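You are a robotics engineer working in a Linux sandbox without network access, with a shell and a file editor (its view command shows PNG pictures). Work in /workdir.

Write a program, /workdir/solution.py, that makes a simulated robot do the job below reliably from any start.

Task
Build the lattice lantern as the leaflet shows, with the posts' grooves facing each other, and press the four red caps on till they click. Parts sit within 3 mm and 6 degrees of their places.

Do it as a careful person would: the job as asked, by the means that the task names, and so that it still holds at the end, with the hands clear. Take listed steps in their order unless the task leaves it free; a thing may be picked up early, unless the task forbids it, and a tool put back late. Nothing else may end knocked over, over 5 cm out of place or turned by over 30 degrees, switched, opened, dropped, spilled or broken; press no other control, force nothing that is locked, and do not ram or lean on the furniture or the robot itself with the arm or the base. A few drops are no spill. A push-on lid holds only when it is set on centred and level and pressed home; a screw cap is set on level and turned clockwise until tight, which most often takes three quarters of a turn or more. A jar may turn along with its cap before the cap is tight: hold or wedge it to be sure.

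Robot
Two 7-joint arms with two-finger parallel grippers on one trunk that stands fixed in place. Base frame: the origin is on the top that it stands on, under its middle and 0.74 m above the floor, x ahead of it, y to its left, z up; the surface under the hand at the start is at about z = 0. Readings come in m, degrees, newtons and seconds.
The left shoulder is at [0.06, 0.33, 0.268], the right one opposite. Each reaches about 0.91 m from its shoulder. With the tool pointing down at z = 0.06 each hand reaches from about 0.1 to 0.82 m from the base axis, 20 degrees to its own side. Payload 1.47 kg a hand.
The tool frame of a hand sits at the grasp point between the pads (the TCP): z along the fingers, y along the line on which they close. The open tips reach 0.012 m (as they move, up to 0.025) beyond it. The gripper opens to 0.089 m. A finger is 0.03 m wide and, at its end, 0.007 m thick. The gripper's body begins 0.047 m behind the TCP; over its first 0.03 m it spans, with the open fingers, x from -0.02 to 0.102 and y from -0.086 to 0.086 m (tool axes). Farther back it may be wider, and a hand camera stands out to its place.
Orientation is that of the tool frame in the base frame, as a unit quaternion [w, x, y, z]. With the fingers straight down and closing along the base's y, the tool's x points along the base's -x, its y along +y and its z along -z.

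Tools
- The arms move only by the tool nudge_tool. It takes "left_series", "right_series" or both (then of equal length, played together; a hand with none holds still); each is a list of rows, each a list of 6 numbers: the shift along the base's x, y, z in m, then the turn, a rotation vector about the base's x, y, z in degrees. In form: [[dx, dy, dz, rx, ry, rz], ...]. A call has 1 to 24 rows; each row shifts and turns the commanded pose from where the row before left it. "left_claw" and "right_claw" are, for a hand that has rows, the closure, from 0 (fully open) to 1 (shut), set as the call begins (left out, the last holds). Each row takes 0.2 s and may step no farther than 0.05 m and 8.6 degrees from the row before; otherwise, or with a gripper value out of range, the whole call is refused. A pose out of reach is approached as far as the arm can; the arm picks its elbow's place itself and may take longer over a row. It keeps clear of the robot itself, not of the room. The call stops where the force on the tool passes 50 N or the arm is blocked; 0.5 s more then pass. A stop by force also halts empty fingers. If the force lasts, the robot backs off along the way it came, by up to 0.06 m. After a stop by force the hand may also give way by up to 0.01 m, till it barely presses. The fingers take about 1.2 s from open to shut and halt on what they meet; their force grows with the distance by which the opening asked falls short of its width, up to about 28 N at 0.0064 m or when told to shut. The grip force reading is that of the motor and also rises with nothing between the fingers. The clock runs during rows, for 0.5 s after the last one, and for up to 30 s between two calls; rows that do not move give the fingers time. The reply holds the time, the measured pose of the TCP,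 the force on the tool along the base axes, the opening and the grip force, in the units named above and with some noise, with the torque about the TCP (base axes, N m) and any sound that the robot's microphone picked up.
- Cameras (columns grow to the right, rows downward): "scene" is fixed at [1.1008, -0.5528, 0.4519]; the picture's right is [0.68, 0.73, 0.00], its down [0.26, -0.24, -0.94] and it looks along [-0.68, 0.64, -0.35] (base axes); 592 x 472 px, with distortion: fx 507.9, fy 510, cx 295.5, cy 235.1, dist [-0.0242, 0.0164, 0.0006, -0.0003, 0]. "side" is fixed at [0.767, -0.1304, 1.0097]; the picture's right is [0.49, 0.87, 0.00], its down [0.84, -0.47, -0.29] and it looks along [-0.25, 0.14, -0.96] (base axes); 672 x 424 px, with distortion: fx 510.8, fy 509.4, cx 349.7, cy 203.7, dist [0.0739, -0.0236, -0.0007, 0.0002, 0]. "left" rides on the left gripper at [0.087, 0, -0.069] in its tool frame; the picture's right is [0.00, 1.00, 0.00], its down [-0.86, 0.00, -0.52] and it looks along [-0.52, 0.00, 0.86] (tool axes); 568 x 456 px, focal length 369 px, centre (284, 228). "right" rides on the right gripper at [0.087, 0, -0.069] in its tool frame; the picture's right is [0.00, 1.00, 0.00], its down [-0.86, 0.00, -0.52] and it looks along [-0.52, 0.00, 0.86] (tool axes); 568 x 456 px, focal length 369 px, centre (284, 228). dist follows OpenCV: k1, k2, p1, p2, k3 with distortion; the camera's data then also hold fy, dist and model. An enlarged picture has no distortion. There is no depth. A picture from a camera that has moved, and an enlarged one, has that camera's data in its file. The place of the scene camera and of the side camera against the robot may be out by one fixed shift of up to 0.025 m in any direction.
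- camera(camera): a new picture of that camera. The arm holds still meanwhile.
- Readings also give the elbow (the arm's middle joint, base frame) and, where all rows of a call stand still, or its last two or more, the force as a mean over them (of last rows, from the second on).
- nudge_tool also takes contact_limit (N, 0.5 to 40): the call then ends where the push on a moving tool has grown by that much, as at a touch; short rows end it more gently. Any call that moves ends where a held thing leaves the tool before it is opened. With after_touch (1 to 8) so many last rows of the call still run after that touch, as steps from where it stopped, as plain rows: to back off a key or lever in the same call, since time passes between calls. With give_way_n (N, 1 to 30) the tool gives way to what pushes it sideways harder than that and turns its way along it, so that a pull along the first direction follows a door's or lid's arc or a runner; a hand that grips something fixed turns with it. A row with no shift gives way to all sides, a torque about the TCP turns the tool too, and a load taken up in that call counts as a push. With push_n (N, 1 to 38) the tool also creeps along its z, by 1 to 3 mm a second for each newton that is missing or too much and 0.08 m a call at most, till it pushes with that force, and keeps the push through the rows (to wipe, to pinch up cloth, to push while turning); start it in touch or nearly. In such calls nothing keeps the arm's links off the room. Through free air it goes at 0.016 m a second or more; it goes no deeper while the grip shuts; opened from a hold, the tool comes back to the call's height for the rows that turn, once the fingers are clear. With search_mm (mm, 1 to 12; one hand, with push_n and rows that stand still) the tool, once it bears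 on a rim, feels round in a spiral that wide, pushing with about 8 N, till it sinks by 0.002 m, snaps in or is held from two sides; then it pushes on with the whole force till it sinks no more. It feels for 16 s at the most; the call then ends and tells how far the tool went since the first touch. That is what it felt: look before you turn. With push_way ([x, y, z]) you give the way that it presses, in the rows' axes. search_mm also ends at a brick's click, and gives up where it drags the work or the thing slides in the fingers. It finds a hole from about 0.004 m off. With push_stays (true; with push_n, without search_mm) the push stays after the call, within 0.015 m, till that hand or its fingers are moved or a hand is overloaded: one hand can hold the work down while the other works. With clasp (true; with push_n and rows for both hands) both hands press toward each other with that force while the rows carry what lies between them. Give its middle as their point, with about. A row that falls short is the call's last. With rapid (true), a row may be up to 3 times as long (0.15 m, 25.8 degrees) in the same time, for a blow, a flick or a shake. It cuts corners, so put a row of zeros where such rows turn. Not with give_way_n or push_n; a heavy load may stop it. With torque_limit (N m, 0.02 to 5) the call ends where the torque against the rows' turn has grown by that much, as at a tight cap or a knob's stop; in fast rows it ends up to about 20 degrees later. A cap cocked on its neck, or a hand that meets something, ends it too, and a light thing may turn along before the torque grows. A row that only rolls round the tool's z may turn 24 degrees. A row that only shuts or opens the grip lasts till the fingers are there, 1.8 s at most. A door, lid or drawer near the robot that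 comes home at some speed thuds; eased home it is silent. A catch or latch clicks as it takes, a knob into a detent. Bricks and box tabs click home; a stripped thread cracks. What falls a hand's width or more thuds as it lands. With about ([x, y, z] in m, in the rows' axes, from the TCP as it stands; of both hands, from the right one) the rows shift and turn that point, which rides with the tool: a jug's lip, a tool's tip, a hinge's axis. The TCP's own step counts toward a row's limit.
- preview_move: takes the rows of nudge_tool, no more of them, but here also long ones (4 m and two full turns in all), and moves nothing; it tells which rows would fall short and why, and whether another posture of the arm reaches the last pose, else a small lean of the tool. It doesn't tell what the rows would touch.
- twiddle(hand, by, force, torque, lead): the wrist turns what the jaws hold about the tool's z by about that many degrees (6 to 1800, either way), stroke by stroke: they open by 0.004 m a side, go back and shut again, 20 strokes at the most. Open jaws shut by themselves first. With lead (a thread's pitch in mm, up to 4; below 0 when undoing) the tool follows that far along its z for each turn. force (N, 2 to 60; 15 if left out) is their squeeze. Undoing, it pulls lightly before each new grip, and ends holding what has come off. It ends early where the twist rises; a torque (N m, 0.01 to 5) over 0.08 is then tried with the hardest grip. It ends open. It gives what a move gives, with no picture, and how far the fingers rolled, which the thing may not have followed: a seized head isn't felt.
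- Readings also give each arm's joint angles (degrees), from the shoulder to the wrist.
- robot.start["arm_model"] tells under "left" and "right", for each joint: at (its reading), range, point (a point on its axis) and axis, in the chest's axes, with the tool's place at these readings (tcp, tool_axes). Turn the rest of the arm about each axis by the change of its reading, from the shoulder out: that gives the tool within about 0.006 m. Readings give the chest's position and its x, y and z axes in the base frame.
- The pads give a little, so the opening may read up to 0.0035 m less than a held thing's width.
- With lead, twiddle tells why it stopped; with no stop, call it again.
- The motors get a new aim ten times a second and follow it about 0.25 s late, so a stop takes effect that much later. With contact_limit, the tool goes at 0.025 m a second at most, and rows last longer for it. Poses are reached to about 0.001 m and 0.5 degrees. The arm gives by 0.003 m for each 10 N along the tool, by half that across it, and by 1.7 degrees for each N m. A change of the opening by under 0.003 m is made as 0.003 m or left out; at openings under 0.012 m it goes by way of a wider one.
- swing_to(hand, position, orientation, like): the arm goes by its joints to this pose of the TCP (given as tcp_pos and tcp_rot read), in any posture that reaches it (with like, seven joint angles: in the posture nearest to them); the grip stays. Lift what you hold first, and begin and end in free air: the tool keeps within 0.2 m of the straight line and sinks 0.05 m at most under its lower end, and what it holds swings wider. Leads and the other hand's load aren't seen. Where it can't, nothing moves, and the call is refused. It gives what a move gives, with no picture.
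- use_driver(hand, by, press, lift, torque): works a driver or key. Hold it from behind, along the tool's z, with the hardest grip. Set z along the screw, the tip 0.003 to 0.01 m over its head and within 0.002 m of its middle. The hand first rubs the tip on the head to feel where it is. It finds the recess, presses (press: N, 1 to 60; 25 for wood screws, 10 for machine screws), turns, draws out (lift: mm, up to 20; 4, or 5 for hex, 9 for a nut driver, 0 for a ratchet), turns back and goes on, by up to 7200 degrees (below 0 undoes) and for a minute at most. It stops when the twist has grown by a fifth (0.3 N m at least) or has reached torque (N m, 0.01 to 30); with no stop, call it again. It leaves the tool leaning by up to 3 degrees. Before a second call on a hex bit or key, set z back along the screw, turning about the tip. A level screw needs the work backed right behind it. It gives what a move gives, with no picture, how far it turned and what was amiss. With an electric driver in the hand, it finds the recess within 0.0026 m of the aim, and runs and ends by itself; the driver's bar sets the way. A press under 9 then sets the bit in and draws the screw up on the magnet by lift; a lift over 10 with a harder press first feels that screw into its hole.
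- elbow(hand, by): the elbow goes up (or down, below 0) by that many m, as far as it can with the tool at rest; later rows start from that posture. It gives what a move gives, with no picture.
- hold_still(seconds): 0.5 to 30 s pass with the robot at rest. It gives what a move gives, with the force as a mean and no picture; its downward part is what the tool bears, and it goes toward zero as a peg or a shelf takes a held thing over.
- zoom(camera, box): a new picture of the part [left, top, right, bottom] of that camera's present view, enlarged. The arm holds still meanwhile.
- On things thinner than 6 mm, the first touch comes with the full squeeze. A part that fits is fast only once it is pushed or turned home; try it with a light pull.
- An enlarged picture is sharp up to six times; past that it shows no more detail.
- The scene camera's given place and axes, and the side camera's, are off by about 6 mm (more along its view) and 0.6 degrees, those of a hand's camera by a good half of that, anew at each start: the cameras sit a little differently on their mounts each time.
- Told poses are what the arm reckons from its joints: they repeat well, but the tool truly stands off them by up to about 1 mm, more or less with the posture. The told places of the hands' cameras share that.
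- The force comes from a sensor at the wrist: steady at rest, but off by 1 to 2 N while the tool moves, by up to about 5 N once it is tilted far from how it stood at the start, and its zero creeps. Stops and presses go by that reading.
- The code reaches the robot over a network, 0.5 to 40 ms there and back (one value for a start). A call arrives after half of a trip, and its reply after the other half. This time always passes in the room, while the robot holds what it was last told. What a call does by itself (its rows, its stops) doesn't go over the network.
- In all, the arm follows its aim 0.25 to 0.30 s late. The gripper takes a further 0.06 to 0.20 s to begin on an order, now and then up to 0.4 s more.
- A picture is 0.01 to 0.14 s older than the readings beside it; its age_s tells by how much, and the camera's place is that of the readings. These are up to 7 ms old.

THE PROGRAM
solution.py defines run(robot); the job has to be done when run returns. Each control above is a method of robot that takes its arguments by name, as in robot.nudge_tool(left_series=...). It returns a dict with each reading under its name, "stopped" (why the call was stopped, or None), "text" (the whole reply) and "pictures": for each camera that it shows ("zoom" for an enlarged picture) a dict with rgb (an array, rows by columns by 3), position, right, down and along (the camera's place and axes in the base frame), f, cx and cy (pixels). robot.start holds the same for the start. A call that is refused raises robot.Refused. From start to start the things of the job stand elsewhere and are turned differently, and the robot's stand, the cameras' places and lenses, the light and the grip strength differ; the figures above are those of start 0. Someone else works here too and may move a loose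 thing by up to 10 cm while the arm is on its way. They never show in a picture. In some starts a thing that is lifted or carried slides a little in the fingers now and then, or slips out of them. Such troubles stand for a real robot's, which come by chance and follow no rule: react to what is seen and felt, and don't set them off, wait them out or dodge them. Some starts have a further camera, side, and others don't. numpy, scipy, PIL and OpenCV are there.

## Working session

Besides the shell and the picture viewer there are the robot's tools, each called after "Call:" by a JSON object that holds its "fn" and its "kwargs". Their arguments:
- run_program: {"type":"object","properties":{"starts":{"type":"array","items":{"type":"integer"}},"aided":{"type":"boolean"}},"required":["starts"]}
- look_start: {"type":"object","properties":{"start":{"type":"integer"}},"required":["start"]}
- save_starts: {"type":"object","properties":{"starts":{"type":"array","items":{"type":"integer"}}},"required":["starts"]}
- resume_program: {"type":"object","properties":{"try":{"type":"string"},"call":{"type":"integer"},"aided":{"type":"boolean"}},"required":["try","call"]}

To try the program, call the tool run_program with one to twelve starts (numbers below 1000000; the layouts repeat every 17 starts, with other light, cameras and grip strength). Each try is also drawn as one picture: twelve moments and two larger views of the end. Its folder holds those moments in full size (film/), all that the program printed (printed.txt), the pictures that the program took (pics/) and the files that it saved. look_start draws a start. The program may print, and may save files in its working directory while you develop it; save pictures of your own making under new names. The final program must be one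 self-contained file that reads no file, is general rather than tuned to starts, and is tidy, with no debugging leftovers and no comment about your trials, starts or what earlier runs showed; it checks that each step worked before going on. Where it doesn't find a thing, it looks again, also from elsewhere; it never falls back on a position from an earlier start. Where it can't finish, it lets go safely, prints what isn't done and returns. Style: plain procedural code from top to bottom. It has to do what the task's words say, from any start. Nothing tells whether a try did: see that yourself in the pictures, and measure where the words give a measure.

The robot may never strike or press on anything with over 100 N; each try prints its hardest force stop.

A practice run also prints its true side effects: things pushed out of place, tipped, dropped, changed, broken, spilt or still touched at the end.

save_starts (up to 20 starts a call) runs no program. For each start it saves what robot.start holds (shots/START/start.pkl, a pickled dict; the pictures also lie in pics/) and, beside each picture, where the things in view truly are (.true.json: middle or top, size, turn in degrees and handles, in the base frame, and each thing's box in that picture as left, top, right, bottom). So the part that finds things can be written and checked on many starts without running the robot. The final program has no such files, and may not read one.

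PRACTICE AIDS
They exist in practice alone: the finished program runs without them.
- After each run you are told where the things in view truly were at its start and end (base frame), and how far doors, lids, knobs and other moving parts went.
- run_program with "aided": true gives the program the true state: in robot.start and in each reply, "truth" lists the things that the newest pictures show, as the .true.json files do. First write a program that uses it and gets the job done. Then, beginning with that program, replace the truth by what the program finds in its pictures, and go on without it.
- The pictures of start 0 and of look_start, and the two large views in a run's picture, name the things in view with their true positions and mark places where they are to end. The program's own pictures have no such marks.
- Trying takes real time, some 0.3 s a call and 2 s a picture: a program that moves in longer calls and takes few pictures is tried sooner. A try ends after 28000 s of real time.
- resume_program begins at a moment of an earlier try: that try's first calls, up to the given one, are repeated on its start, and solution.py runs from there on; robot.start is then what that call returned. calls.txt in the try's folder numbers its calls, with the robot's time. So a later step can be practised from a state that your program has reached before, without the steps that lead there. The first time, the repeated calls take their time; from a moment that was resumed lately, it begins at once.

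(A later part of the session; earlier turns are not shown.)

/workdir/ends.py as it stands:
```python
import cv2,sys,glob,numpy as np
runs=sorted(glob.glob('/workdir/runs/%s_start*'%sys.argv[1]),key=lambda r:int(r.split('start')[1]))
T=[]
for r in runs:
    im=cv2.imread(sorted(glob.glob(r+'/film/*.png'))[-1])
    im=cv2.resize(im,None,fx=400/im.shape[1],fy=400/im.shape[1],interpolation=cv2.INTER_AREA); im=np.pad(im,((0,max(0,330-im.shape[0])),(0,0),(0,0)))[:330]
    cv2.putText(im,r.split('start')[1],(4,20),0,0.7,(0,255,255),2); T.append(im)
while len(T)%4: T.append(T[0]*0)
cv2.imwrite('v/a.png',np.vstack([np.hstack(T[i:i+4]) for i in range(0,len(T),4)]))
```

Call:
{"fn": "run_program", "kwargs": {"starts": [132,135,126,131,124,134,128,127,130,133,121,123]}}

```text
start 132: the program ran to its end; ended at 1670 s after 1278 calls; force stops 0; side effects: none; picture: runs/033_start132/film.png
truly, at the start (base frame, m): oak lantern base middle [0.456, 0.067, 0.029], turned 45.0 degrees; red candle cup middle [0.443, -0.214, 0.024], turned 142.0 degrees; battery candle middle [0.509, -0.134, 0.037], turned -78.0 degrees; grooved walnut post middle [0.312, -0.248, 0.096], turned 45.0 degrees; lattice panel middle [0.719, 0.235, 0.064], turned 45.0 degrees; maple rail middle [0.549, 0.404, 0.01], turned 88.0 degrees; grooved walnut post middle [0.274, -0.21, 0.096], turned 45.0 degrees; lattice panel middle [0.685, 0.269, 0.064], turned 45.0 degrees; maple rail middle [0.552, 0.204, 0.022], turned 45.0 degrees; grooved walnut post middle [0.235, -0.172, 0.096], turned 45.0 degrees; lattice panel middle [0.651, 0.303, 0.064], turned 45.0 degrees; maple rail middle [0.586, 0.17, 0.022], turned 45.0 degrees; grooved walnut post middle [0.197, -0.134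, 0.096], turned 45.0 degrees; lattice panel middle [0.617, 0.337, 0.064], turned 45.0 degrees; maple rail middle [0.615, 0.11, 0.022], turned 84.0 degrees; oak top frame middle [0.316, -0.052, 0.017], turned 45.0 degrees
truly, at the end (base frame, m): oak lantern base middle [0.457, 0.067, 0.029], turned 45.0 degrees; red candle cup middle [0.457, 0.067, 0.05], turned 23.0 degrees; battery candle middle [0.457, 0.068, 0.076], turned -169.0 degrees; grooved walnut post middle [0.457, 0.144, 0.098], turned -135.0 degrees; lattice panel middle [0.419, 0.028, 0.086], turned -45.0 degrees; maple rail middle [0.419, 0.105, 0.145], turned -135.0 degrees; grooved walnut post middle [0.38, 0.067, 0.098], turned -45.0 degrees; lattice panel middle [0.419, 0.105, 0.086], turned -135.0 degrees; maple rail middle [0.495, 0.029, 0.145], turned 45.0 degrees; grooved walnut post middle [0.457, -0.009, 0.098], turned 45.0 degrees; lattice panel middle [0.496, 0.029, 0.086], turned 45.0 degrees; maple rail middle [0.419, 0.029, 0.145], turned -45.0 degrees; grooved walnut post middle [0.533, 0.067, 0.098], turned 135.0 degrees; lattice panel middle [0.495, 0.105, 0.086], turned 135.0 degrees; maple rail middle [0.495, 0.106, 0.145], turned 135.0 degrees; oak top frame middle [0.457, 0.067, 0.161], turned 45.0 degrees
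Trying again: the cap has slid in the fingers.
The lantern is built.
real 2485 cpu 230 calls 1278 sim 1670.2

start 135: the program ran to its end; ended at 1947 s after 1361 calls; force stops 0; side effects: none; picture: runs/033_start135/film.png
truly, at the start (base frame, m): oak lantern base middle [0.472, 0.165, 0.029], turned 90.0 degrees; red candle cup middle [0.636, -0.033, 0.024], turned -107.0 degrees; battery candle middle [0.613, 0.041, 0.037], turned 90.0 degrees; grooved walnut post middle [0.595, -0.159, 0.096], turned 90.0 degrees; lattice panel middle [0.538, 0.47, 0.064], turned 90.0 degrees; maple rail middle [0.354, 0.23, 0.022], turned -91.0 degrees; grooved walnut post middle [0.541, -0.16, 0.096], turned 90.0 degrees; lattice panel middle [0.49, 0.47, 0.064], turned 90.0 degrees; maple rail middle [0.442, 0.33, 0.022], turned 90.0 degrees; grooved walnut post middle [0.487, -0.16, 0.096], turned 90.0 degrees; lattice panel middle [0.442, 0.47, 0.064], turned 90.0 degrees; maple rail middle [0.49, 0.33, 0.022], turned 90.0 degrees; grooved walnut post middle [0.433, -0.16, 0.096], turned 90.0 degrees; lattice panel middle [0.394, 0.47, 0.064], turned 90.0 degrees; maple rail middle [0.561, 0.305, 0.022], turned 86.0 degrees; oak top frame middle [0.458, -0.018, 0.017], turned 90.0 degrees
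truly, at the end (base frame, m): oak lantern base middle [0.474, 0.165, 0.029], turned 91.0 degrees; red candle cup middle [0.474, 0.165, 0.05], turned -46.0 degrees; battery candle middle [0.474, 0.166, 0.076], turned -114.0 degrees; grooved walnut post middle [0.42, 0.111, 0.098], turned 1.0 degrees; lattice panel middle [0.528, 0.165, 0.086], turned -90.0 degrees; maple rail middle [0.528, 0.165, 0.145], turned -90.0 degrees; grooved walnut post middle [0.528, 0.111, 0.098], turned 90.0 degrees; lattice panel middle [0.475, 0.111, 0.086], turned 0.0 degrees; maple rail middle [0.474, 0.111, 0.145], turned 0.0 degrees; grooved walnut post middle [0.419, 0.219, 0.098], turned -89.0 degrees; lattice panel middle [0.42, 0.164, 0.086], turned 90.0 degrees; maple rail middle [0.473, 0.219, 0.145], turned 0.0 degrees; grooved walnut post middle [0.527, 0.219, 0.098], turned -179.0 degrees; lattice panel middle [0.474, 0.219, 0.086], turned 0.0 degrees; maple rail middle [0.42, 0.164, 0.145], turned -89.0 degrees; oak top frame middle [0.474, 0.166, 0.161], turned -90.0 degrees
Trying again: the candle has moved.
Trying again: the candle is not where it was.
Trying again: the cap lies otherwise than it seemed.
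Trying again: the cap has slid in the fingers.
Trying again: the cap has slid in the fingers.
The lantern is built.
real 3046 cpu 377 calls 1359 sim 1947.3

start 126: the program ran to its end; ended at 1947 s after 1348 calls; force stops 0; side effects: none; picture: runs/033_start126/film.png
truly, at the start (base frame, m): oak lantern base middle [0.425, -0.08, 0.029], turned 90.0 degrees; red candle cup middle [0.586, -0.262, 0.024], turned 163.0 degrees; battery candle middle [0.555, -0.164, 0.037], turned 150.0 degrees; grooved walnut post middle [0.546, -0.405, 0.096], turned 90.0 degrees; lattice panel middle [0.492, 0.225, 0.064], turned 90.0 degrees; maple rail middle [0.273, 0.049, 0.007], turned -83.0 degrees; grooved walnut post middle [0.492, -0.405, 0.096], turned 90.0 degrees; lattice panel middle [0.444, 0.225, 0.064], turned 90.0 degrees; maple rail middle [0.374, 0.101, 0.022], turned -173.0 degrees; grooved walnut post middle [0.438, -0.405, 0.096], turned 90.0 degrees; lattice panel middle [0.396, 0.225, 0.064], turned 90.0 degrees; maple rail middle [0.608, 0.06, 0.022], turned 107.0 degrees; grooved walnut post middle [0.384, -0.405, 0.096], turned 90.0 degrees; lattice panel middle [0.348, 0.225, 0.064], turned 90.0 degrees; maple rail middle [0.492, 0.085, 0.022], turned 90.0 degrees; oak top frame middle [0.41, -0.263, 0.017], turned 90.0 degrees
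truly, at the end (base frame, m): oak lantern base middle [0.425, -0.08, 0.029], turned 90.0 degrees; red candle cup middle [0.425, -0.08, 0.05], turned 134.0 degrees; battery candle middle [0.425, -0.081, 0.076], turned 118.0 degrees; grooved walnut post middle [0.479, -0.134, 0.098], turned 90.0 degrees; lattice panel middle [0.426, -0.026, 0.086], turned -179.0 degrees; maple rail middle [0.426, -0.134, 0.145], turned 0.0 degrees; grooved walnut post middle [0.479, -0.025, 0.098], turned -180.0 degrees; lattice panel middle [0.426, -0.134, 0.086], turned 1.0 degrees; maple rail middle [0.479, -0.08, 0.145], turned -90.0 degrees; grooved walnut post middle [0.371, -0.026, 0.098], turned -90.0 degrees; lattice panel middle [0.371, -0.081, 0.086], turned 90.0 degrees; maple rail middle [0.371, -0.081, 0.145], turned -90.0 degrees; grooved walnut post middle [0.372, -0.134, 0.098], turned 0.0 degrees; lattice panel middle [0.479, -0.08, 0.086], turned -90.0 degrees; maple rail middle [0.425, -0.026, 0.145], turned 1.0 degrees; oak top frame middle [0.425, -0.08, 0.161], turned 1.0 degrees
Trying again: the post is not where it was.
Trying again: the post lies otherwise than it seemed.
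The lantern is built.
real 2907 cpu 365 calls 1348 sim 1946.7

start 131: the program ran to its end; ended at 2224 s after 1477 calls; force stops 0; side effects: none; picture: runs/033_start131/film.png
truly, at the start (base frame, m): oak lantern base middle [0.475, 0.17, 0.029], turned 90.0 degrees; red candle cup middle [0.615, -0.04, 0.024], turned 90.0 degrees; battery candle middle [0.604, 0.086, 0.037], turned -56.0 degrees; grooved walnut post middle [0.596, -0.155, 0.096], turned 90.0 degrees; lattice panel middle [0.542, 0.475, 0.064], turned 90.0 degrees; maple rail middle [0.398, 0.335, 0.022], turned 90.0 degrees; grooved walnut post middle [0.542, -0.155, 0.096], turned 90.0 degrees; lattice panel middle [0.494, 0.475, 0.064], turned 90.0 degrees; maple rail middle [0.33, 0.143, 0.007], turned -92.0 degrees; grooved walnut post middle [0.488, -0.155, 0.096], turned 90.0 degrees; lattice panel middle [0.446, 0.475, 0.064], turned 90.0 degrees; maple rail middle [0.472, 0.346, 0.022], turned 120.0 degrees; grooved walnut post middle [0.434, -0.155, 0.096], turned 90.0 degrees; lattice panel middle [0.398, 0.475, 0.064], turned 90.0 degrees; maple rail middle [0.57, 0.321, 0.022], turned -171.0 degrees; oak top frame middle [0.46, -0.013, 0.017], turned 90.0 degrees
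truly, at the end (base frame, m): oak lantern base middle [0.476, 0.17, 0.029], turned 90.0 degrees; red candle cup middle [0.476, 0.17, 0.05], turned 30.0 degrees; battery candle middle [0.476, 0.17, 0.076], turned -57.0 degrees; grooved walnut post middle [0.422, 0.116, 0.098], turned 0.0 degrees; lattice panel middle [0.53, 0.169, 0.086], turned -90.0 degrees; maple rail middle [0.422, 0.17, 0.145], turned -90.0 degrees; grooved walnut post middle [0.53, 0.116, 0.098], turned 90.0 degrees; lattice panel middle [0.476, 0.116, 0.086], turned 0.0 degrees; maple rail middle [0.476, 0.116, 0.145], turned 0.0 degrees; grooved walnut post middle [0.422, 0.224, 0.098], turned -90.0 degrees; lattice panel middle [0.476, 0.224, 0.086], turned -180.0 degrees; maple rail middle [0.53, 0.17, 0.145], turned -90.0 degrees; grooved walnut post middle [0.53, 0.224, 0.098], turned 180.0 degrees; lattice panel middle [0.422, 0.17, 0.086], turned -90.0 degrees; maple rail middle [0.476, 0.224, 0.145], turned -180.0 degrees; oak top frame middle [0.475, 0.17, 0.161], turned 90.0 degrees
Trying again: the rail lies otherwise than it seemed.
Trying again: the rail is not felt where it was seen.
Trying again: the cap is not where it was.
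Trying again: the cap has slid in the fingers.
The lantern is built.
real 3336 cpu 500 calls 1477 sim 2224.4

start 124: the program ran to its end; ended at 1724 s after 1254 calls; force stops 0; side effects: none; picture: runs/033_start124/film.png
truly, at the start (base frame, m): oak lantern base middle [0.425, 0.02, 0.029], turned 90.0 degrees; red candle cup middle [0.623, -0.356, 0.024], turned 172.0 degrees; battery candle middle [0.509, 0.157, 0.037], turned 159.0 degrees; grooved walnut post middle [0.546, -0.305, 0.096], turned 90.0 degrees; lattice panel middle [0.492, 0.325, 0.064], turned 90.0 degrees; maple rail middle [0.348, 0.185, 0.022], turned 90.0 degrees; grooved walnut post middle [0.492, -0.305, 0.096], turned 90.0 degrees; lattice panel middle [0.444, 0.325, 0.064], turned 90.0 degrees; maple rail middle [0.306, 0.039, 0.022], turned -109.0 degrees; grooved walnut post middle [0.438, -0.305, 0.096], turned 90.0 degrees; lattice panel middle [0.396, 0.325, 0.064], turned 90.0 degrees; maple rail middle [0.444, 0.185, 0.022], turned 90.0 degrees; grooved walnut post middle [0.384, -0.305, 0.096], turned 90.0 degrees; lattice panel middle [0.348, 0.325, 0.064], turned 90.0 degrees; maple rail middle [0.446, 0.399, 0.022], turned 176.0 degrees; oak top frame middle [0.41, -0.163, 0.017], turned 90.0 degrees
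truly, at the end (base frame, m): oak lantern base middle [0.426, 0.02, 0.029], turned 90.0 degrees; red candle cup middle [0.426, 0.021, 0.05], turned -38.0 degrees; battery candle middle [0.426, 0.021, 0.076], turned 70.0 degrees; grooved walnut post middle [0.372, -0.034, 0.098], turned 0.0 degrees; lattice panel middle [0.426, 0.074, 0.086], turned -180.0 degrees; maple rail middle [0.48, 0.02, 0.145], turned 90.0 degrees; grooved walnut post middle [0.48, -0.034, 0.098], turned 90.0 degrees; lattice panel middle [0.372, 0.019, 0.086], turned -90.0 degrees; maple rail middle [0.426, -0.034, 0.145], turned -180.0 degrees; grooved walnut post middle [0.48, 0.075, 0.098], turned -180.0 degrees; lattice panel middle [0.427, -0.034, 0.086], turned 0.0 degrees; maple rail middle [0.426, 0.074, 0.145], turned 0.0 degrees; grooved walnut post middle [0.372, 0.074, 0.098], turned -90.0 degrees; lattice panel middle [0.48, 0.02, 0.086], turned -90.0 degrees; maple rail middle [0.371, 0.02, 0.145], turned -90.0 degrees; oak top frame middle [0.426, 0.02, 0.161], turned -90.0 degrees
Trying again: the post lies otherwise than it seemed.
Trying again: the cap has slid in the fingers.
The lantern is built.
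real 2520 cpu 260 calls 1254 sim 1723.5

start 134: the program ran to its end; ended at 1693 s after 1230 calls; force stops 0; side effects: none; picture: runs/033_start134/film.png
truly, at the start (base frame, m): oak lantern base middle [0.475, 0.17, 0.029], turned 90.0 degrees; red candle cup middle [0.679, -0.089, 0.024], turned 34.0 degrees; battery candle middle [0.605, 0.299, 0.037], turned 138.0 degrees; grooved walnut post middle [0.596, -0.155, 0.096], turned 90.0 degrees; lattice panel middle [0.542, 0.475, 0.064], turned 90.0 degrees; maple rail middle [0.398, 0.335, 0.022], turned 90.0 degrees; grooved walnut post middle [0.542, -0.155, 0.096], turned 90.0 degrees; lattice panel middle [0.494, 0.475, 0.064], turned 90.0 degrees; maple rail middle [0.446, 0.335, 0.022], turned 90.0 degrees; grooved walnut post middle [0.488, -0.155, 0.096], turned 90.0 degrees; lattice panel middle [0.446, 0.475, 0.064], turned 90.0 degrees; maple rail middle [0.494, 0.335, 0.022], turned 90.0 degrees; grooved walnut post middle [0.434, -0.155, 0.096], turned 90.0 degrees; lattice panel middle [0.398, 0.475, 0.064], turned 90.0 degrees; maple rail middle [0.542, 0.335, 0.022], turned 90.0 degrees; oak top frame middle [0.46, -0.013, 0.017], turned 90.0 degrees
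truly, at the end (base frame, m): oak lantern base middle [0.476, 0.17, 0.029], turned 90.0 degrees; red candle cup middle [0.476, 0.169, 0.05], turned 124.0 degrees; battery candle middle [0.477, 0.169, 0.076], turned -14.0 degrees; grooved walnut post middle [0.53, 0.116, 0.098], turned 90.0 degrees; lattice panel middle [0.531, 0.169, 0.086], turned -90.0 degrees; maple rail middle [0.477, 0.224, 0.145], turned 0.0 degrees; grooved walnut post middle [0.422, 0.116, 0.098], turned 0.0 degrees; lattice panel middle [0.422, 0.169, 0.086], turned -90.0 degrees; maple rail middle [0.53, 0.169, 0.145], turned 90.0 degrees; grooved walnut post middle [0.422, 0.224, 0.098], turned -90.0 degrees; lattice panel middle [0.477, 0.224, 0.086], turned -180.0 degrees; maple rail middle [0.476, 0.116, 0.145], turned 0.0 degrees; grooved walnut post middle [0.53, 0.224, 0.098], turned -180.0 degrees; lattice panel middle [0.477, 0.116, 0.086], turned 180.0 degrees; maple rail middle [0.422, 0.17, 0.145], turned 90.0 degrees; oak top frame middle [0.476, 0.17, 0.161], turned 180.0 degrees
The lantern is built.
real 2575 cpu 260 calls 1230 sim 1692.8

start 128: the program ran to its end; ended at 2173 s after 1430 calls; force stops 0; side effects: none; picture: runs/033_start128/film.png
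truly, at the start (base frame, m): oak lantern base middle [0.425, 0.02, 0.029], turned 90.0 degrees; red candle cup middle [0.618, -0.226, 0.024], turned -5.0 degrees; battery candle middle [0.61, 0.065, 0.037], turned -114.0 degrees; grooved walnut post middle [0.546, -0.305, 0.096], turned 90.0 degrees; lattice panel middle [0.492, 0.325, 0.064], turned 90.0 degrees; maple rail middle [0.288, 0.006, 0.01], turned 96.0 degrees; grooved walnut post middle [0.492, -0.305, 0.096], turned 90.0 degrees; lattice panel middle [0.444, 0.325, 0.064], turned 90.0 degrees; maple rail middle [0.396, 0.185, 0.022], turned 90.0 degrees; grooved walnut post middle [0.438, -0.305, 0.096], turned 90.0 degrees; lattice panel middle [0.396, 0.325, 0.064], turned 90.0 degrees; maple rail middle [0.444, 0.185, 0.022], turned 90.0 degrees; grooved walnut post middle [0.384, -0.305, 0.096], turned 90.0 degrees; lattice panel middle [0.348, 0.325, 0.064], turned 90.0 degrees; maple rail middle [0.492, 0.185, 0.022], turned 90.0 degrees; oak top frame middle [0.413, -0.15, 0.017], turned -88.0 degrees
truly, at the end (base frame, m): oak lantern base middle [0.426, 0.021, 0.029], turned 90.0 degrees; red candle cup middle [0.426, 0.021, 0.05], turned -155.0 degrees; battery candle middle [0.427, 0.021, 0.076], turned -176.0 degrees; grooved walnut post middle [0.48, 0.076, 0.098], turned -180.0 degrees; lattice panel middle [0.426, 0.076, 0.086], turned -180.0 degrees; maple rail middle [0.372, 0.02, 0.145], turned 91.0 degrees; grooved walnut post middle [0.481, -0.033, 0.098], turned 91.0 degrees; lattice panel middle [0.48, 0.021, 0.086], turned 90.0 degrees; maple rail middle [0.48, 0.021, 0.145], turned -90.0 degrees; grooved walnut post middle [0.372, -0.033, 0.098], turned 0.0 degrees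; lattice panel middle [0.427, -0.033, 0.086], turned -180.0 degrees; maple rail middle [0.427, -0.033, 0.145], turned -180.0 degrees; grooved walnut post middle [0.371, 0.075, 0.098], turned -90.0 degrees; lattice panel middle [0.372, 0.02, 0.086], turned -90.0 degrees; maple rail middle [0.426, 0.076, 0.145], turned -180.0 degrees; oak top frame middle [0.426, 0.021, 0.161], turned -90.0 degrees
Trying again: the rail lies otherwise than it seemed.
Trying again: the cap has slid in the fingers.
Trying again: no cap can be gripped where it lies.
The lantern is built.
real 3569 cpu 788 calls 1430 sim 2173.3

start 127: the program ran to its end; ended at 1852 s after 1316 calls; force stops 0; side effects: none; picture: runs/033_start127/film.png
truly, at the start (base frame, m): oak lantern base middle [0.425, 0.02, 0.029], turned 90.0 degrees; red candle cup middle [0.628, -0.203, 0.024], turned -127.0 degrees; battery candle middle [0.674, -0.118, 0.019], turned 91.0 degrees; grooved walnut post middle [0.546, -0.305, 0.096], turned 90.0 degrees; lattice panel middle [0.492, 0.325, 0.064], turned 90.0 degrees; maple rail middle [0.327, 0.13, 0.022], turned 166.0 degrees; grooved walnut post middle [0.492, -0.305, 0.096], turned 90.0 degrees; lattice panel middle [0.444, 0.325, 0.064], turned 90.0 degrees; maple rail middle [0.396, 0.185, 0.022], turned 90.0 degrees; grooved walnut post middle [0.438, -0.305, 0.096], turned 90.0 degrees; lattice panel middle [0.396, 0.325, 0.064], turned 90.0 degrees; maple rail middle [0.444, 0.185, 0.022], turned 90.0 degrees; grooved walnut post middle [0.384, -0.305, 0.096], turned 90.0 degrees; lattice panel middle [0.348, 0.325, 0.064], turned 90.0 degrees; maple rail middle [0.638, 0.166, 0.02], turned 122.0 degrees; oak top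 frame middle [0.41, -0.163, 0.017], turned 90.0 degrees
truly, at the end (base frame, m): oak lantern base middle [0.426, 0.019, 0.029], turned 90.0 degrees; red candle cup middle [0.426, 0.02, 0.05], turned -127.0 degrees; battery candle middle [0.426, 0.02, 0.076], turned -17.0 degrees; grooved walnut post middle [0.48, -0.035, 0.098], turned 90.0 degrees; lattice panel middle [0.426, 0.073, 0.086], turned 180.0 degrees; maple rail middle [0.479, 0.018, 0.145], turned -90.0 degrees; grooved walnut post middle [0.372, -0.035, 0.098], turned 0.0 degrees; lattice panel middle [0.371, 0.018, 0.086], turned 90.0 degrees; maple rail middle [0.426, -0.036, 0.145], turned 0.0 degrees; grooved walnut post middle [0.372, 0.073, 0.098], turned -90.0 degrees; lattice panel middle [0.426, -0.035, 0.086], turned -180.0 degrees; maple rail middle [0.426, 0.073, 0.145], turned 180.0 degrees; grooved walnut post middle [0.48, 0.073, 0.098], turned 180.0 degrees; lattice panel middle [0.48, 0.018, 0.086], turned -90.0 degrees; maple rail middle [0.371, 0.018, 0.145], turned -90.0 degrees; oak top frame middle [0.426, 0.018, 0.161], turned 90.0 degrees
The lantern is built.
real 2769 cpu 284 calls 1316 sim 1851.8

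start 130: the program ran to its end; ended at 2024 s after 1396 calls; force stops 0; side effects: none; picture: runs/033_start130/film.png
truly, at the start (base frame, m): oak lantern base middle [0.425, 0.02, 0.029], turned 90.0 degrees; red candle cup middle [0.608, 0.03, 0.024], turned 23.0 degrees; battery candle middle [0.618, -0.353, 0.037], turned 69.0 degrees; grooved walnut post middle [0.546, -0.305, 0.096], turned 90.0 degrees; lattice panel middle [0.492, 0.325, 0.064], turned 90.0 degrees; maple rail middle [0.322, 0.151, 0.022], turned -26.0 degrees; grooved walnut post middle [0.492, -0.305, 0.096], turned 90.0 degrees; lattice panel middle [0.444, 0.325, 0.064], turned 90.0 degrees; maple rail middle [0.29, 0.332, 0.01], turned -93.0 degrees; grooved walnut post middle [0.438, -0.305, 0.096], turned 90.0 degrees; lattice panel middle [0.396, 0.325, 0.064], turned 90.0 degrees; maple rail middle [0.504, 0.166, 0.022], turned -174.0 degrees; grooved walnut post middle [0.384, -0.305, 0.096], turned 90.0 degrees; lattice panel middle [0.348, 0.325, 0.064], turned 90.0 degrees; maple rail middle [0.582, 0.129, 0.022], turned 178.0 degrees; oak top frame middle [0.41, -0.163, 0.017], turned 90.0 degrees
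truly, at the end (base frame, m): oak lantern base middle [0.425, 0.021, 0.029], turned 90.0 degrees; red candle cup middle [0.425, 0.021, 0.05], turned -38.0 degrees; battery candle middle [0.425, 0.022, 0.076], turned 134.0 degrees; grooved walnut post middle [0.479, -0.033, 0.098], turned 90.0 degrees; lattice panel middle [0.48, 0.02, 0.086], turned -90.0 degrees; maple rail middle [0.426, 0.075, 0.145], turned 180.0 degrees; grooved walnut post middle [0.371, -0.033, 0.098], turned 0.0 degrees; lattice panel middle [0.426, -0.033, 0.086], turned 0.0 degrees; maple rail middle [0.425, -0.033, 0.145], turned 0.0 degrees; grooved walnut post middle [0.48, 0.075, 0.098], turned 180.0 degrees; lattice panel middle [0.371, 0.021, 0.086], turned 90.0 degrees; maple rail middle [0.479, 0.02, 0.145], turned 90.0 degrees; grooved walnut post middle [0.372, 0.075, 0.098], turned -90.0 degrees; lattice panel middle [0.426, 0.075, 0.086], turned 180.0 degrees; maple rail middle [0.371, 0.022, 0.145], turned -90.0 degrees; oak top frame middle [0.426, 0.021, 0.161], turned 179.0 degrees
Trying again: the post lies otherwise than it seemed.
Trying again: the post lies otherwise than it seemed.
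The lantern is built.
real 3322 cpu 552 calls 1396 sim 2023.7

start 133: the program ran to its end; ended at 1708 s after 1255 calls; force stops 0; side effects: none; picture: runs/033_start133/film.png
truly, at the start (base frame, m): oak lantern base middle [0.425, 0.02, 0.029], turned 90.0 degrees; red candle cup middle [0.609, -0.181, 0.024], turned -172.0 degrees; battery candle middle [0.611, 0.094, 0.037], turned 6.0 degrees; grooved walnut post middle [0.546, -0.305, 0.096], turned 90.0 degrees; lattice panel middle [0.492, 0.325, 0.064], turned 90.0 degrees; maple rail middle [0.396, 0.211, 0.022], turned 113.0 degrees; grooved walnut post middle [0.492, -0.305, 0.096], turned 90.0 degrees; lattice panel middle [0.444, 0.325, 0.064], turned 90.0 degrees; maple rail middle [0.268, 0.292, 0.017], turned -144.0 degrees; grooved walnut post middle [0.438, -0.305, 0.096], turned 90.0 degrees; lattice panel middle [0.396, 0.325, 0.064], turned 90.0 degrees; maple rail middle [0.444, 0.185, 0.022], turned 90.0 degrees; grooved walnut post middle [0.384, -0.305, 0.096], turned 90.0 degrees; lattice panel middle [0.348, 0.325, 0.064], turned 90.0 degrees; maple rail middle [0.549, 0.173, 0.022], turned 95.0 degrees; oak top frame middle [0.41, -0.163, 0.017], turned 90.0 degrees
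truly, at the end (base frame, m): oak lantern base middle [0.426, 0.02, 0.029], turned 90.0 degrees; red candle cup middle [0.426, 0.02, 0.05], turned -82.0 degrees; battery candle middle [0.426, 0.02, 0.076], turned -83.0 degrees; grooved walnut post middle [0.48, -0.034, 0.098], turned 90.0 degrees; lattice panel middle [0.372, 0.02, 0.086], turned 90.0 degrees; maple rail middle [0.427, 0.075, 0.145], turned 180.0 degrees; grooved walnut post middle [0.372, 0.074, 0.098], turned -90.0 degrees; lattice panel middle [0.427, -0.034, 0.086], turned 0.0 degrees; maple rail middle [0.426, -0.034, 0.145], turned 0.0 degrees; grooved walnut post middle [0.372, -0.034, 0.098], turned 0.0 degrees; lattice panel middle [0.427, 0.074, 0.086], turned 180.0 degrees; maple rail middle [0.372, 0.02, 0.145], turned 90.0 degrees; grooved walnut post middle [0.48, 0.074, 0.098], turned 180.0 degrees; lattice panel middle [0.48, 0.02, 0.086], turned -90.0 degrees; maple rail middle [0.48, 0.02, 0.145], turned -90.0 degrees; oak top frame middle [0.427, 0.02, 0.161], turned 180.0 degrees
Trying again: the post lies otherwise than it seemed.
The lantern is built.
real 2600 cpu 281 calls 1255 sim 1707.7

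start 121: the program ran to its end; ended at 1819 s after 1310 calls; force stops 0; side effects: none; picture: runs/033_start121/film.png
truly, at the start (base frame, m): oak lantern base middle [0.425, 0.02, 0.029], turned 90.0 degrees; red candle cup middle [0.622, -0.301, 0.024], turned -87.0 degrees; battery candle middle [0.617, 0.13, 0.037], turned -128.0 degrees; grooved walnut post middle [0.546, -0.305, 0.096], turned 90.0 degrees; lattice panel middle [0.492, 0.325, 0.064], turned 90.0 degrees; maple rail middle [0.379, 0.202, 0.022], turned -62.0 degrees; grooved walnut post middle [0.492, -0.305, 0.096], turned 90.0 degrees; lattice panel middle [0.444, 0.325, 0.064], turned 90.0 degrees; maple rail middle [0.304, 0.2, 0.022], turned 105.0 degrees; grooved walnut post middle [0.438, -0.305, 0.096], turned 90.0 degrees; lattice panel middle [0.396, 0.325, 0.064], turned 90.0 degrees; maple rail middle [0.452, 0.21, 0.022], turned -79.0 degrees; grooved walnut post middle [0.384, -0.305, 0.096], turned 90.0 degrees; lattice panel middle [0.348, 0.325, 0.064], turned 90.0 degrees; maple rail middle [0.519, 0.176, 0.022], turned -79.0 degrees; oak top frame middle [0.41, -0.163, 0.017], turned 90.0 degrees
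truly, at the end (base frame, m): oak lantern base middle [0.426, 0.02, 0.029], turned 90.0 degrees; red candle cup middle [0.426, 0.021, 0.05], turned 123.0 degrees; battery candle middle [0.426, 0.02, 0.076], turned 141.0 degrees; grooved walnut post middle [0.48, -0.034, 0.098], turned 90.0 degrees; lattice panel middle [0.372, 0.02, 0.086], turned -90.0 degrees; maple rail middle [0.426, 0.075, 0.145], turned 0.0 degrees; grooved walnut post middle [0.372, 0.074, 0.098], turned -90.0 degrees; lattice panel middle [0.426, -0.033, 0.086], turned 0.0 degrees; maple rail middle [0.372, 0.02, 0.145], turned -90.0 degrees; grooved walnut post middle [0.372, -0.034, 0.098], turned 0.0 degrees; lattice panel middle [0.426, 0.075, 0.086], turned 180.0 degrees; maple rail middle [0.48, 0.021, 0.145], turned -90.0 degrees; grooved walnut post middle [0.48, 0.074, 0.098], turned -180.0 degrees; lattice panel middle [0.48, 0.02, 0.086], turned -90.0 degrees; maple rail middle [0.426, -0.033, 0.145], turned -180.0 degrees; oak top frame middle [0.425, 0.021, 0.161], turned -180.0 degrees
Trying again: the panel has slid in the fingers.
Trying again: the cap lies otherwise than it seemed.
Trying again: the cap did not go in.
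The lantern is built.
real 2911 cpu 352 calls 1310 sim 1819.1

start 123: the program ran to its end; ended at 2595 s after 1794 calls; force stops 0; side effects: none; picture: runs/033_start123/film.png
truly, at the start (base frame, m): oak lantern base middle [0.422, 0.015, 0.029], turned 90.0 degrees; red candle cup middle [0.598, -0.202, 0.024], turned -113.0 degrees; battery candle middle [0.61, -0.28, 0.037], turned 30.0 degrees; grooved walnut post middle [0.543, -0.31, 0.096], turned 90.0 degrees; lattice panel middle [0.49, 0.32, 0.064], turned 90.0 degrees; maple rail middle [0.337, 0.213, 0.022], turned 53.0 degrees; grooved walnut post middle [0.489, -0.31, 0.096], turned 90.0 degrees; lattice panel middle [0.442, 0.32, 0.064], turned 90.0 degrees; maple rail middle [0.394, 0.18, 0.022], turned 90.0 degrees; grooved walnut post middle [0.435, -0.31, 0.096], turned 90.0 degrees; lattice panel middle [0.394, 0.32, 0.064], turned 90.0 degrees; maple rail middle [0.442, 0.18, 0.022], turned 90.0 degrees; grooved walnut post middle [0.381, -0.31, 0.096], turned 90.0 degrees; lattice panel middle [0.346, 0.32, 0.064], turned 90.0 degrees; maple rail middle [0.641, 0.219, 0.007], turned -89.0 degrees; oak top frame middle [0.407, -0.168, 0.017], turned 90.0 degrees
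truly, at the end (base frame, m): oak lantern base middle [0.423, 0.016, 0.029], turned 90.0 degrees; red candle cup middle [0.423, 0.016, 0.05], turned 124.0 degrees; battery candle middle [0.422, 0.016, 0.076], turned -118.0 degrees; grooved walnut post middle [0.368, -0.038, 0.098], turned 0.0 degrees; lattice panel middle [0.369, 0.016, 0.086], turned -90.0 degrees; maple rail middle [0.424, 0.07, 0.145], turned 180.0 degrees; grooved walnut post middle [0.477, 0.07, 0.098], turned 180.0 degrees; lattice panel middle [0.423, -0.038, 0.086], turned 0.0 degrees; maple rail middle [0.477, 0.015, 0.145], turned -90.0 degrees; grooved walnut post middle [0.369, 0.07, 0.098], turned -90.0 degrees; lattice panel middle [0.424, 0.07, 0.086], turned 180.0 degrees; maple rail middle [0.369, 0.016, 0.145], turned 90.0 degrees; grooved walnut post middle [0.477, -0.038, 0.098], turned 90.0 degrees; lattice panel middle [0.477, 0.015, 0.086], turned -90.0 degrees; maple rail middle [0.423, -0.038, 0.145], turned 0.0 degrees; oak top frame middle [0.423, 0.016, 0.161], turned 180.0 degrees
Trying again: the cup has moved.
Trying again: the cup lies otherwise than it seemed.
Trying again: the cup lies otherwise than it seemed.
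Trying again: the post lies otherwise than it seemed.
Trying again: the post lies otherwise than it seemed.
Trying again: no rail can be gripped where it lies.
Trying again: no rail can be gripped where it lies.
Trying again: no rail can be gripped where it lies.
Trying again: no rail can be gripped where it lies.
Trying again: no rail can be gripped where it lies.
Trying again: no rail can be gripped where it lies.
Trying again: no rail can be gripped where it lies.
Trying again: no rail can be gripped where it lies.
The lantern is built.
real 3689 cpu 547 calls 1794 sim 2594.5
```

```bash
cd /workdir; grep -c LEANT runs/033*/dbg.txt; grep -h "STOPPED\|REFUSED" runs/033*/dbg.txt | cut -c1-200; python /tmp/t32.py 033; python ends.py 033; cat story.sh
```

```text
runs/033_start121/dbg.txt:0
runs/033_start123/dbg.txt:0
runs/033_start124/dbg.txt:0
runs/033_start126/dbg.txt:0
runs/033_start127/dbg.txt:0
runs/033_start128/dbg.txt:0
runs/033_start130/dbg.txt:0
runs/033_start131/dbg.txt:0
runs/033_start132/dbg.txt:0
runs/033_start133/dbg.txt:0
runs/033_start134/dbg.txt:0
runs/033_start135/dbg.txt:0
[745 1017s] REFUSED swing_to a move was refused: it found no way there; nothing moved
[746 1018s] REFUSED swing_to a move was refused: it found no way there; nothing moved
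(2, 'l', 'b8', 2) 033_start134 15 0.04 0.09 87 (45, 'r', 'b13', 78)
(5, 'r', 'b13', 1652) 033_start123 4 0.03 0.08 86 (20, 'l', 'b10', 1399)
(8, 'l', 'b10', 980) 033_start133 14 0.15 0.19 70 (19, 'r', 'b11', 1184)
(8, 'l', 'b10', 1033) 033_start127 8 0.02 0.09 88 (18, 'r', 'b14', 2)
(8, 'l', 'b11', 1261) 033_start130 11 0.05 0.11 87 (8, 'r', 'b11', 1302)
(9, 'l', 'b8', 2) 033_start131 12 0.03 0.07 97 (85, 'r', 'b40', 902)
(10, 'r', 'b10', 976) 033_start126 7 0.04 0.09 77 (25, 'l', 'b10', 1151)
(12, 'l', 'b10', 985) 033_start128 9 2.36 2.47 78 (25, 'r', 'b11', 1390)
(13, 'l', 'b8', 159) 033_start135 16 0.04 0.15 76 (111, 'r', 'b13', 87)
(13, 'r', 'b11', 1181) 033_start124 5 0.06 0.15 66 (18, 'l', 'b11', 951)
(16, 'l', 'b6', 1061) 033_start132 13 4.21 4.82 28 (49, 'r', 'b40', 1172)
(20, 'l', 'b10', 808) 033_start121 2 0.05 0.08 67 (28, 'r', 'b10', 1165)
#!/bin/sh
# short story of each try of a batch
for d in /workdir/runs/$1*; do echo "== ${d##*/}"; grep 'TEST\|SETBACK\|LAY DOWN\|DRAG\|seated\|KNOCKED\|STOPPED\|NEAR\|pressed' $d/dbg.txt | grep -v 'test drop' | sed -e 's/ [0-9]*s\]/]/' -e 's/ seated \([a-z]*\).*/ +\1/' -e 's/SETBACK //' -e 's/the [a-z]* has left the fingers/left/' -e 's/ pressed \([a-z]*\).*/ p/' -e 's/\.[0-9]*\([ |)]\)/\1/g' | cut -c1-${2:-70} | tr '\n' ' '; echo; done
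```

View /workdir/v/a.png

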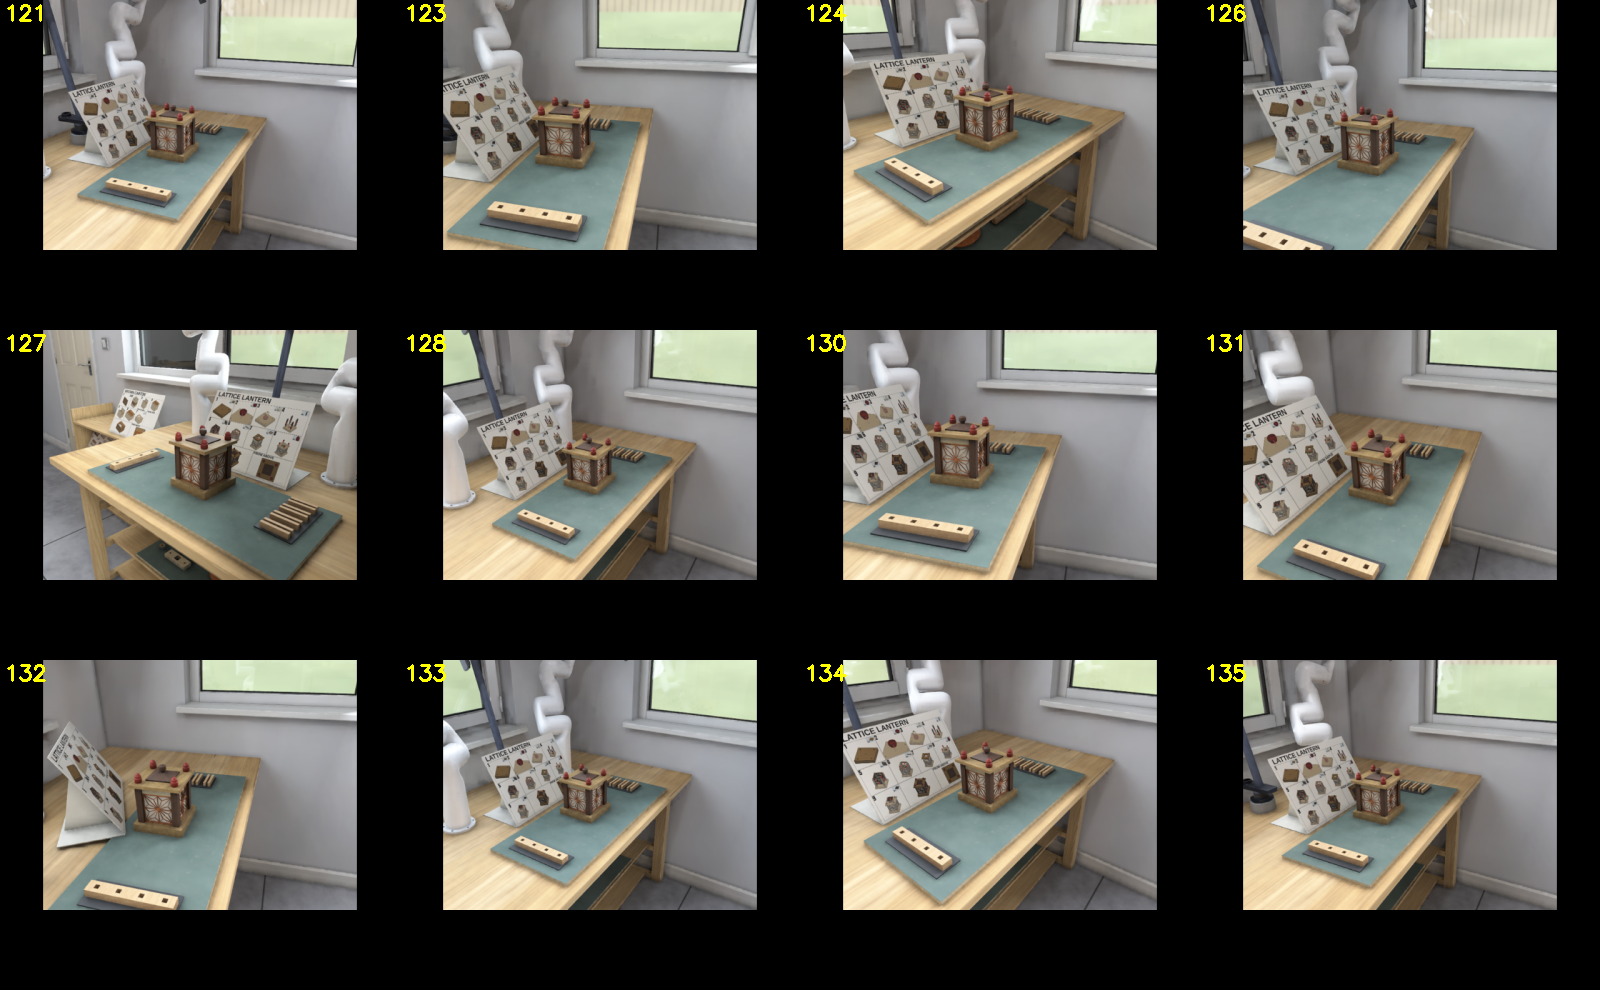

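```bash
cd /workdir && ./story.sh 033 90 | sed 's/\[[0-9]*\] +[a-z]* //g; s/\[[0-9]*\] p //g'; echo; grep -v checkpoint runs/033_start123/dbg.txt | awk -F'[][ ]' '$2>=860 && $2<=1330' | grep 'stock rail\|SETBACK\|measured\|DRAG\|FETCH\|leg\|touched' | cut -c1-200
```

```text
== 033_start121
[421] the panel has slid in the fingers [917] the cap lies otherwise than it seemed [1125] LAY DOWN (330 170 22|-100 -41 -100) 0.002 [1210] the cap did not go in 
== 033_start123
[86] the cup has moved [95] the cup lies otherwise than it seemed [102] the cup lies otherwise than it seemed [214] the post lies otherwise than it seemed [382] the post lies otherwise than it seemed [852] no rail can be gripped where it lies [888] no rail can be gripped where it lies [923] no rail can be gripped where it lies [960] no rail can be gripped where it lies [995] no rail can be gripped where it lies [1030] no rail can be gripped where it lies [1067] no rail can be gripped where it lies [1102] no rail can be gripped where it lies [1137] DRAG left (640 218 37|126 128 -0) True [12  -0  0 ] 23.1162 [1153] DRAG left (649 153 26|-180 0 0) False [ 0 20   0 ] 22.2449 [1252] LAY DOWN (450 148 18|41 100 100) 0.0 [1467] LAY DOWN (346 -153 22|-35 -84 -35) 0.0 [1570] LAY DOWN (326 -153 22|-101 -41 -101) 0.0 [1664] LAY DOWN (327 -134 22|100 -41 100) 0.0 
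== 033_start124
[183] the post lies otherwise than it seemed [1116] LAY DOWN (330 -129 22|100 -41 100) 0.0 [1122] the cap has slid in the fingers [1123] LAY DOWN (330 -129 22|100 -41 100) 0.0 
== 033_start126
[237] the post is not where it was [388] the post lies otherwise than it seemed [699] DRAG right (272 -12 27|160 -0 -0) False [ 0 20   0 ] 9.7827 [720] DRAG right (274 5 26|-180 0 0) False [  0 140    0 ] 8.4853 [740] DRAG right (301 205 33|116 -116 -20) False [-6  0  0.] 8.45 
== 033_start127
[147] LAY DOWN (591 -132 31|-35 -84 -35) 0.0 [1087] LAY DOWN (349 -149 22|-35 -84 -35) 0.0 [1184] LAY DOWN (330 -130 22|100 -41 100) 0.0 
== 033_start128
[641] DRAG right (306 7 39|116 116 20) False [-6  0  0.] 4.1084 [656] DRAG left (283 -61 26|-127 127 0) False [ 0 80  0.] 3.4016 [747] the rail lies otherwise than it seemed [983] DRAG left (547 115 54|149 -73 -9) True [32  0  0.] 6.5869 [1060] DRAG left (549 80 41|-178 0 23) False [ 0 60  0.] 7.059 [1074] DRAG left (542 138 54|159 -42 -5) True [24  0  0.] 6.8395 [1090] DRAG left (502 133 41|119 119 -15) False [42  0  0.] 7.068 [1142] the cap has slid in the fingers [1253] no cap can be gripped where it lies [1298] LAY DOWN (329 -129 22|100 -41 100) 0.0 
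== 033_start130
[232] the post lies otherwise than it seemed [353] the post lies otherwise than it seemed [655] DRAG right (290 394 39|-160 -0 0) False [  0 -40    0 ] 3.4248 [674] DRAG right (292 297 45|129 124 -0) True [-18   -0   0 ] 2.5552 [692] DRAG right (301 291 41|-119 -119 -15) False [-26   -0   0 ] 2.6847 [1169] LAY DOWN (427 -139 22|-127 -0 -127) 0.002 [1265] LAY DOWN (427 -139 22|-127 -0 -127) 0.0 
== 033_start131
[785] the rail lies otherwise than it seemed [785] DRAG left (329 142 36|-124 129 0) True [  -1 -300     0 ] 23.9481 [807] DRAG left (331 -68 26|-180 0 0) False [ -0 -60    0 ] 24.593 [813] the rail is not felt where it was seen [847] DRAG left (337 -22 29|-127 127 0) False [ -0 -60    0 ] 10.0406 [866] DRAG left (336 -149 37|-127 127 0) True [-16    0   0 ] 9.1939 [1009] DRAG left (699 447 45|140 113 -0) True [ 6 -0  0.] 24.0349 [1025] DRAG left (707 445 43|-112 140 0) True [ -0 -40    0 ] 24.5652 [1040] the cap is not where it was [1222] LAY DOWN (400 0 22|34 -84 34) 0.0 [1330] LAY DOWN (400 0 22|34 -84 34) 0.0 [1376] the cap has slid in the fingers 
== 033_start132
[1081] the cap has slid in the fingers [1144] LAY DOWN (245 -24 22|-100 -41 -100) 0.0 
== 033_start133
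[289] the post lies otherwise than it seemed [1127] LAY DOWN (331 169 22|-100 -41 -100) 0.0 
== 033_start134
[1097] LAY DOWN (377 -9 22|127 0 127) 0.0 
== 033_start135
[139] the candle has moved [147] the candle is not where it was [1078] the cap lies otherwise than it seemed [1112] the cap has slid in the fingers [1113] LAY DOWN (399 14 22|35 -84 35) 0.0 [1223] the cap has slid in the fingers [1224] LAY DOWN (390 -108 22|-68 -69 -68) 0.0 

[879 1146s] stock rail 1 of 1 (640.9 218.9 -7.4|9.03 8.88 90.19)
[888 1168s] measured rail (640.9 218.9 -7.4|9.03 8.88 90.19) -> (641.8 219.1 -8.1|8.38 8.07 90.49) 
[888 1168s] SETBACK no rail can be gripped where it lies
[914 1198s] stock rail 1 of 1 (640.4 219.0 -5.6|7.88 8.85 90.02)
[923 1221s] measured rail (640.4 219.0 -5.6|7.88 8.85 90.02) -> (639.9 219.0 -5.6|11.51 10.55 90.58) 
[923 1221s] SETBACK no rail can be gripped where it lies
[951 1256s] stock rail 1 of 1 (640.5 218.8 -6.8|8.73 8.22 90.41)
[960 1277s] measured rail (640.5 218.8 -6.8|8.73 8.22 90.41) -> (641.4 219.0 -6.3|7.53 6.71 90.73) 
[960 1277s] SETBACK no rail can be gripped where it lies
[986 1307s] stock rail 1 of 1 (641.1 219.1 -8.1|9.76 7.76 90.81)
[995 1329s] measured rail (641.1 219.1 -8.1|9.76 7.76 90.81) -> (641.0 219.1 -5.4|7.52 6.40 90.81) 
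[995 1329s] SETBACK no rail can be gripped where it lies
[1021 1360s] stock rail 1 of 1 (640.1 219.4 -4.1|8.48 7.44 90.62)
[1030 1381s] measured rail (640.1 219.4 -4.1|8.48 7.44 90.62) -> (641.4 218.9 -6.2|7.41 6.67 90.72) 
[1030 1381s] SETBACK no rail can be gripped where it lies
[1058 1421s] stock rail 1 of 1 (640.5 218.5 -7.0|8.47 8.13 90.35)
[1067 1442s] measured rail (640.5 218.5 -7.0|8.47 8.13 90.35) -> (641.2 219.0 -6.1|7.20 6.38 90.75) 
[1067 1442s] SETBACK no rail can be gripped where it lies
[1093 1472s] stock rail 1 of 1 (640.9 219.4 -7.8|9.78 7.55 90.92)
[1102 1493s] measured rail (640.9 219.4 -7.8|9.78 7.55 90.92) -> (642.0 219.2 -7.8|7.99 7.57 90.56) 
[1102 1493s] SETBACK no rail can be gripped where it lies
[1128 1525s] stock rail 1 of 1 (640.6 219.2 -6.0|7.74 8.66 89.90)
[1137 1547s] measured rail (640.6 219.2 -6.0|7.74 8.66 89.90) -> (630.5 218.7 6.2|67.88 68.29 70.99) 
[1137 1547s] DRAG left (640.5 218.8 37.1|126.44 128.12 -0.00) True [12.  -0.1  0. ] 23.1162
[1142 1584s] touched [ -0.2   0.   -0.3 324.1   2.1 108.1]
[1143 1586s] leg [-12.4   0.2  -0.2 242.6  82.6 -53.9] [-3.3, 0.2, 7.1]
[1153 1600s] measured rail (642.5 218.7 6.2|67.88 68.29 70.99) -> (639.8 218.4 6.4|67.64 68.19 70.80) 
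[1153 1600s] DRAG left (649.6 153.9 26.6|-180.00 0.39 0.00) False [ 0.1 20.   0. ] 22.2449
[1158 1632s] touched [   0.4    0.6    0.4 -114.3  114.8 -250. ]
[1159 1633s] leg [  -0.6  -24.7   -1.3    0.5  229.2 -250. ] [0.1, -0.2, -0.1]
[1169 1646s] measured rail (639.9 238.2 6.4|67.64 68.19 70.80) -> (641.0 235.0 6.5|67.94 67.54 69.77) 
[1169 1646s] FETCH rail left seat 3 cost 0.1898 hold (0.0 -0.0 27.9|180.00 -0.00 -0.00) open 0.0368
[1176 1661s] measured rail (421.4 -37.7 134.7|0.27 -0.69 179.21) -> (422.9 -37.9 133.7|0.62 -1.85 179.22) 
[1234 1729s] FETCH rail left seat None cost 32.3878 hold (24.0 10.0 24.0|0.00 -127.28 127.28) open 0.027
[1242 1740s] measured rail (641.0 235.0 6.5|67.94 67.54 69.77) -> (640.9 235.0 7.0|69.65 69.06 68.86) 
[1260 1778s] FETCH rail right seat 0 cost 15.4472 hold (0.0 -10.0 20.6|-90.00 0.00 0.00) open 0.044
[1269 1792s] measured rail (450.8 148.7 18.4|41.96 100.68 100.68) -> (451.0 148.1 19.1|40.83 99.56 101.66) 
[1329 1866s] FETCH frame right seat 0 cost 0.2354 hold (0.0 55.0 25.6|-0.00 -180.00 0.00) open 0.066
```

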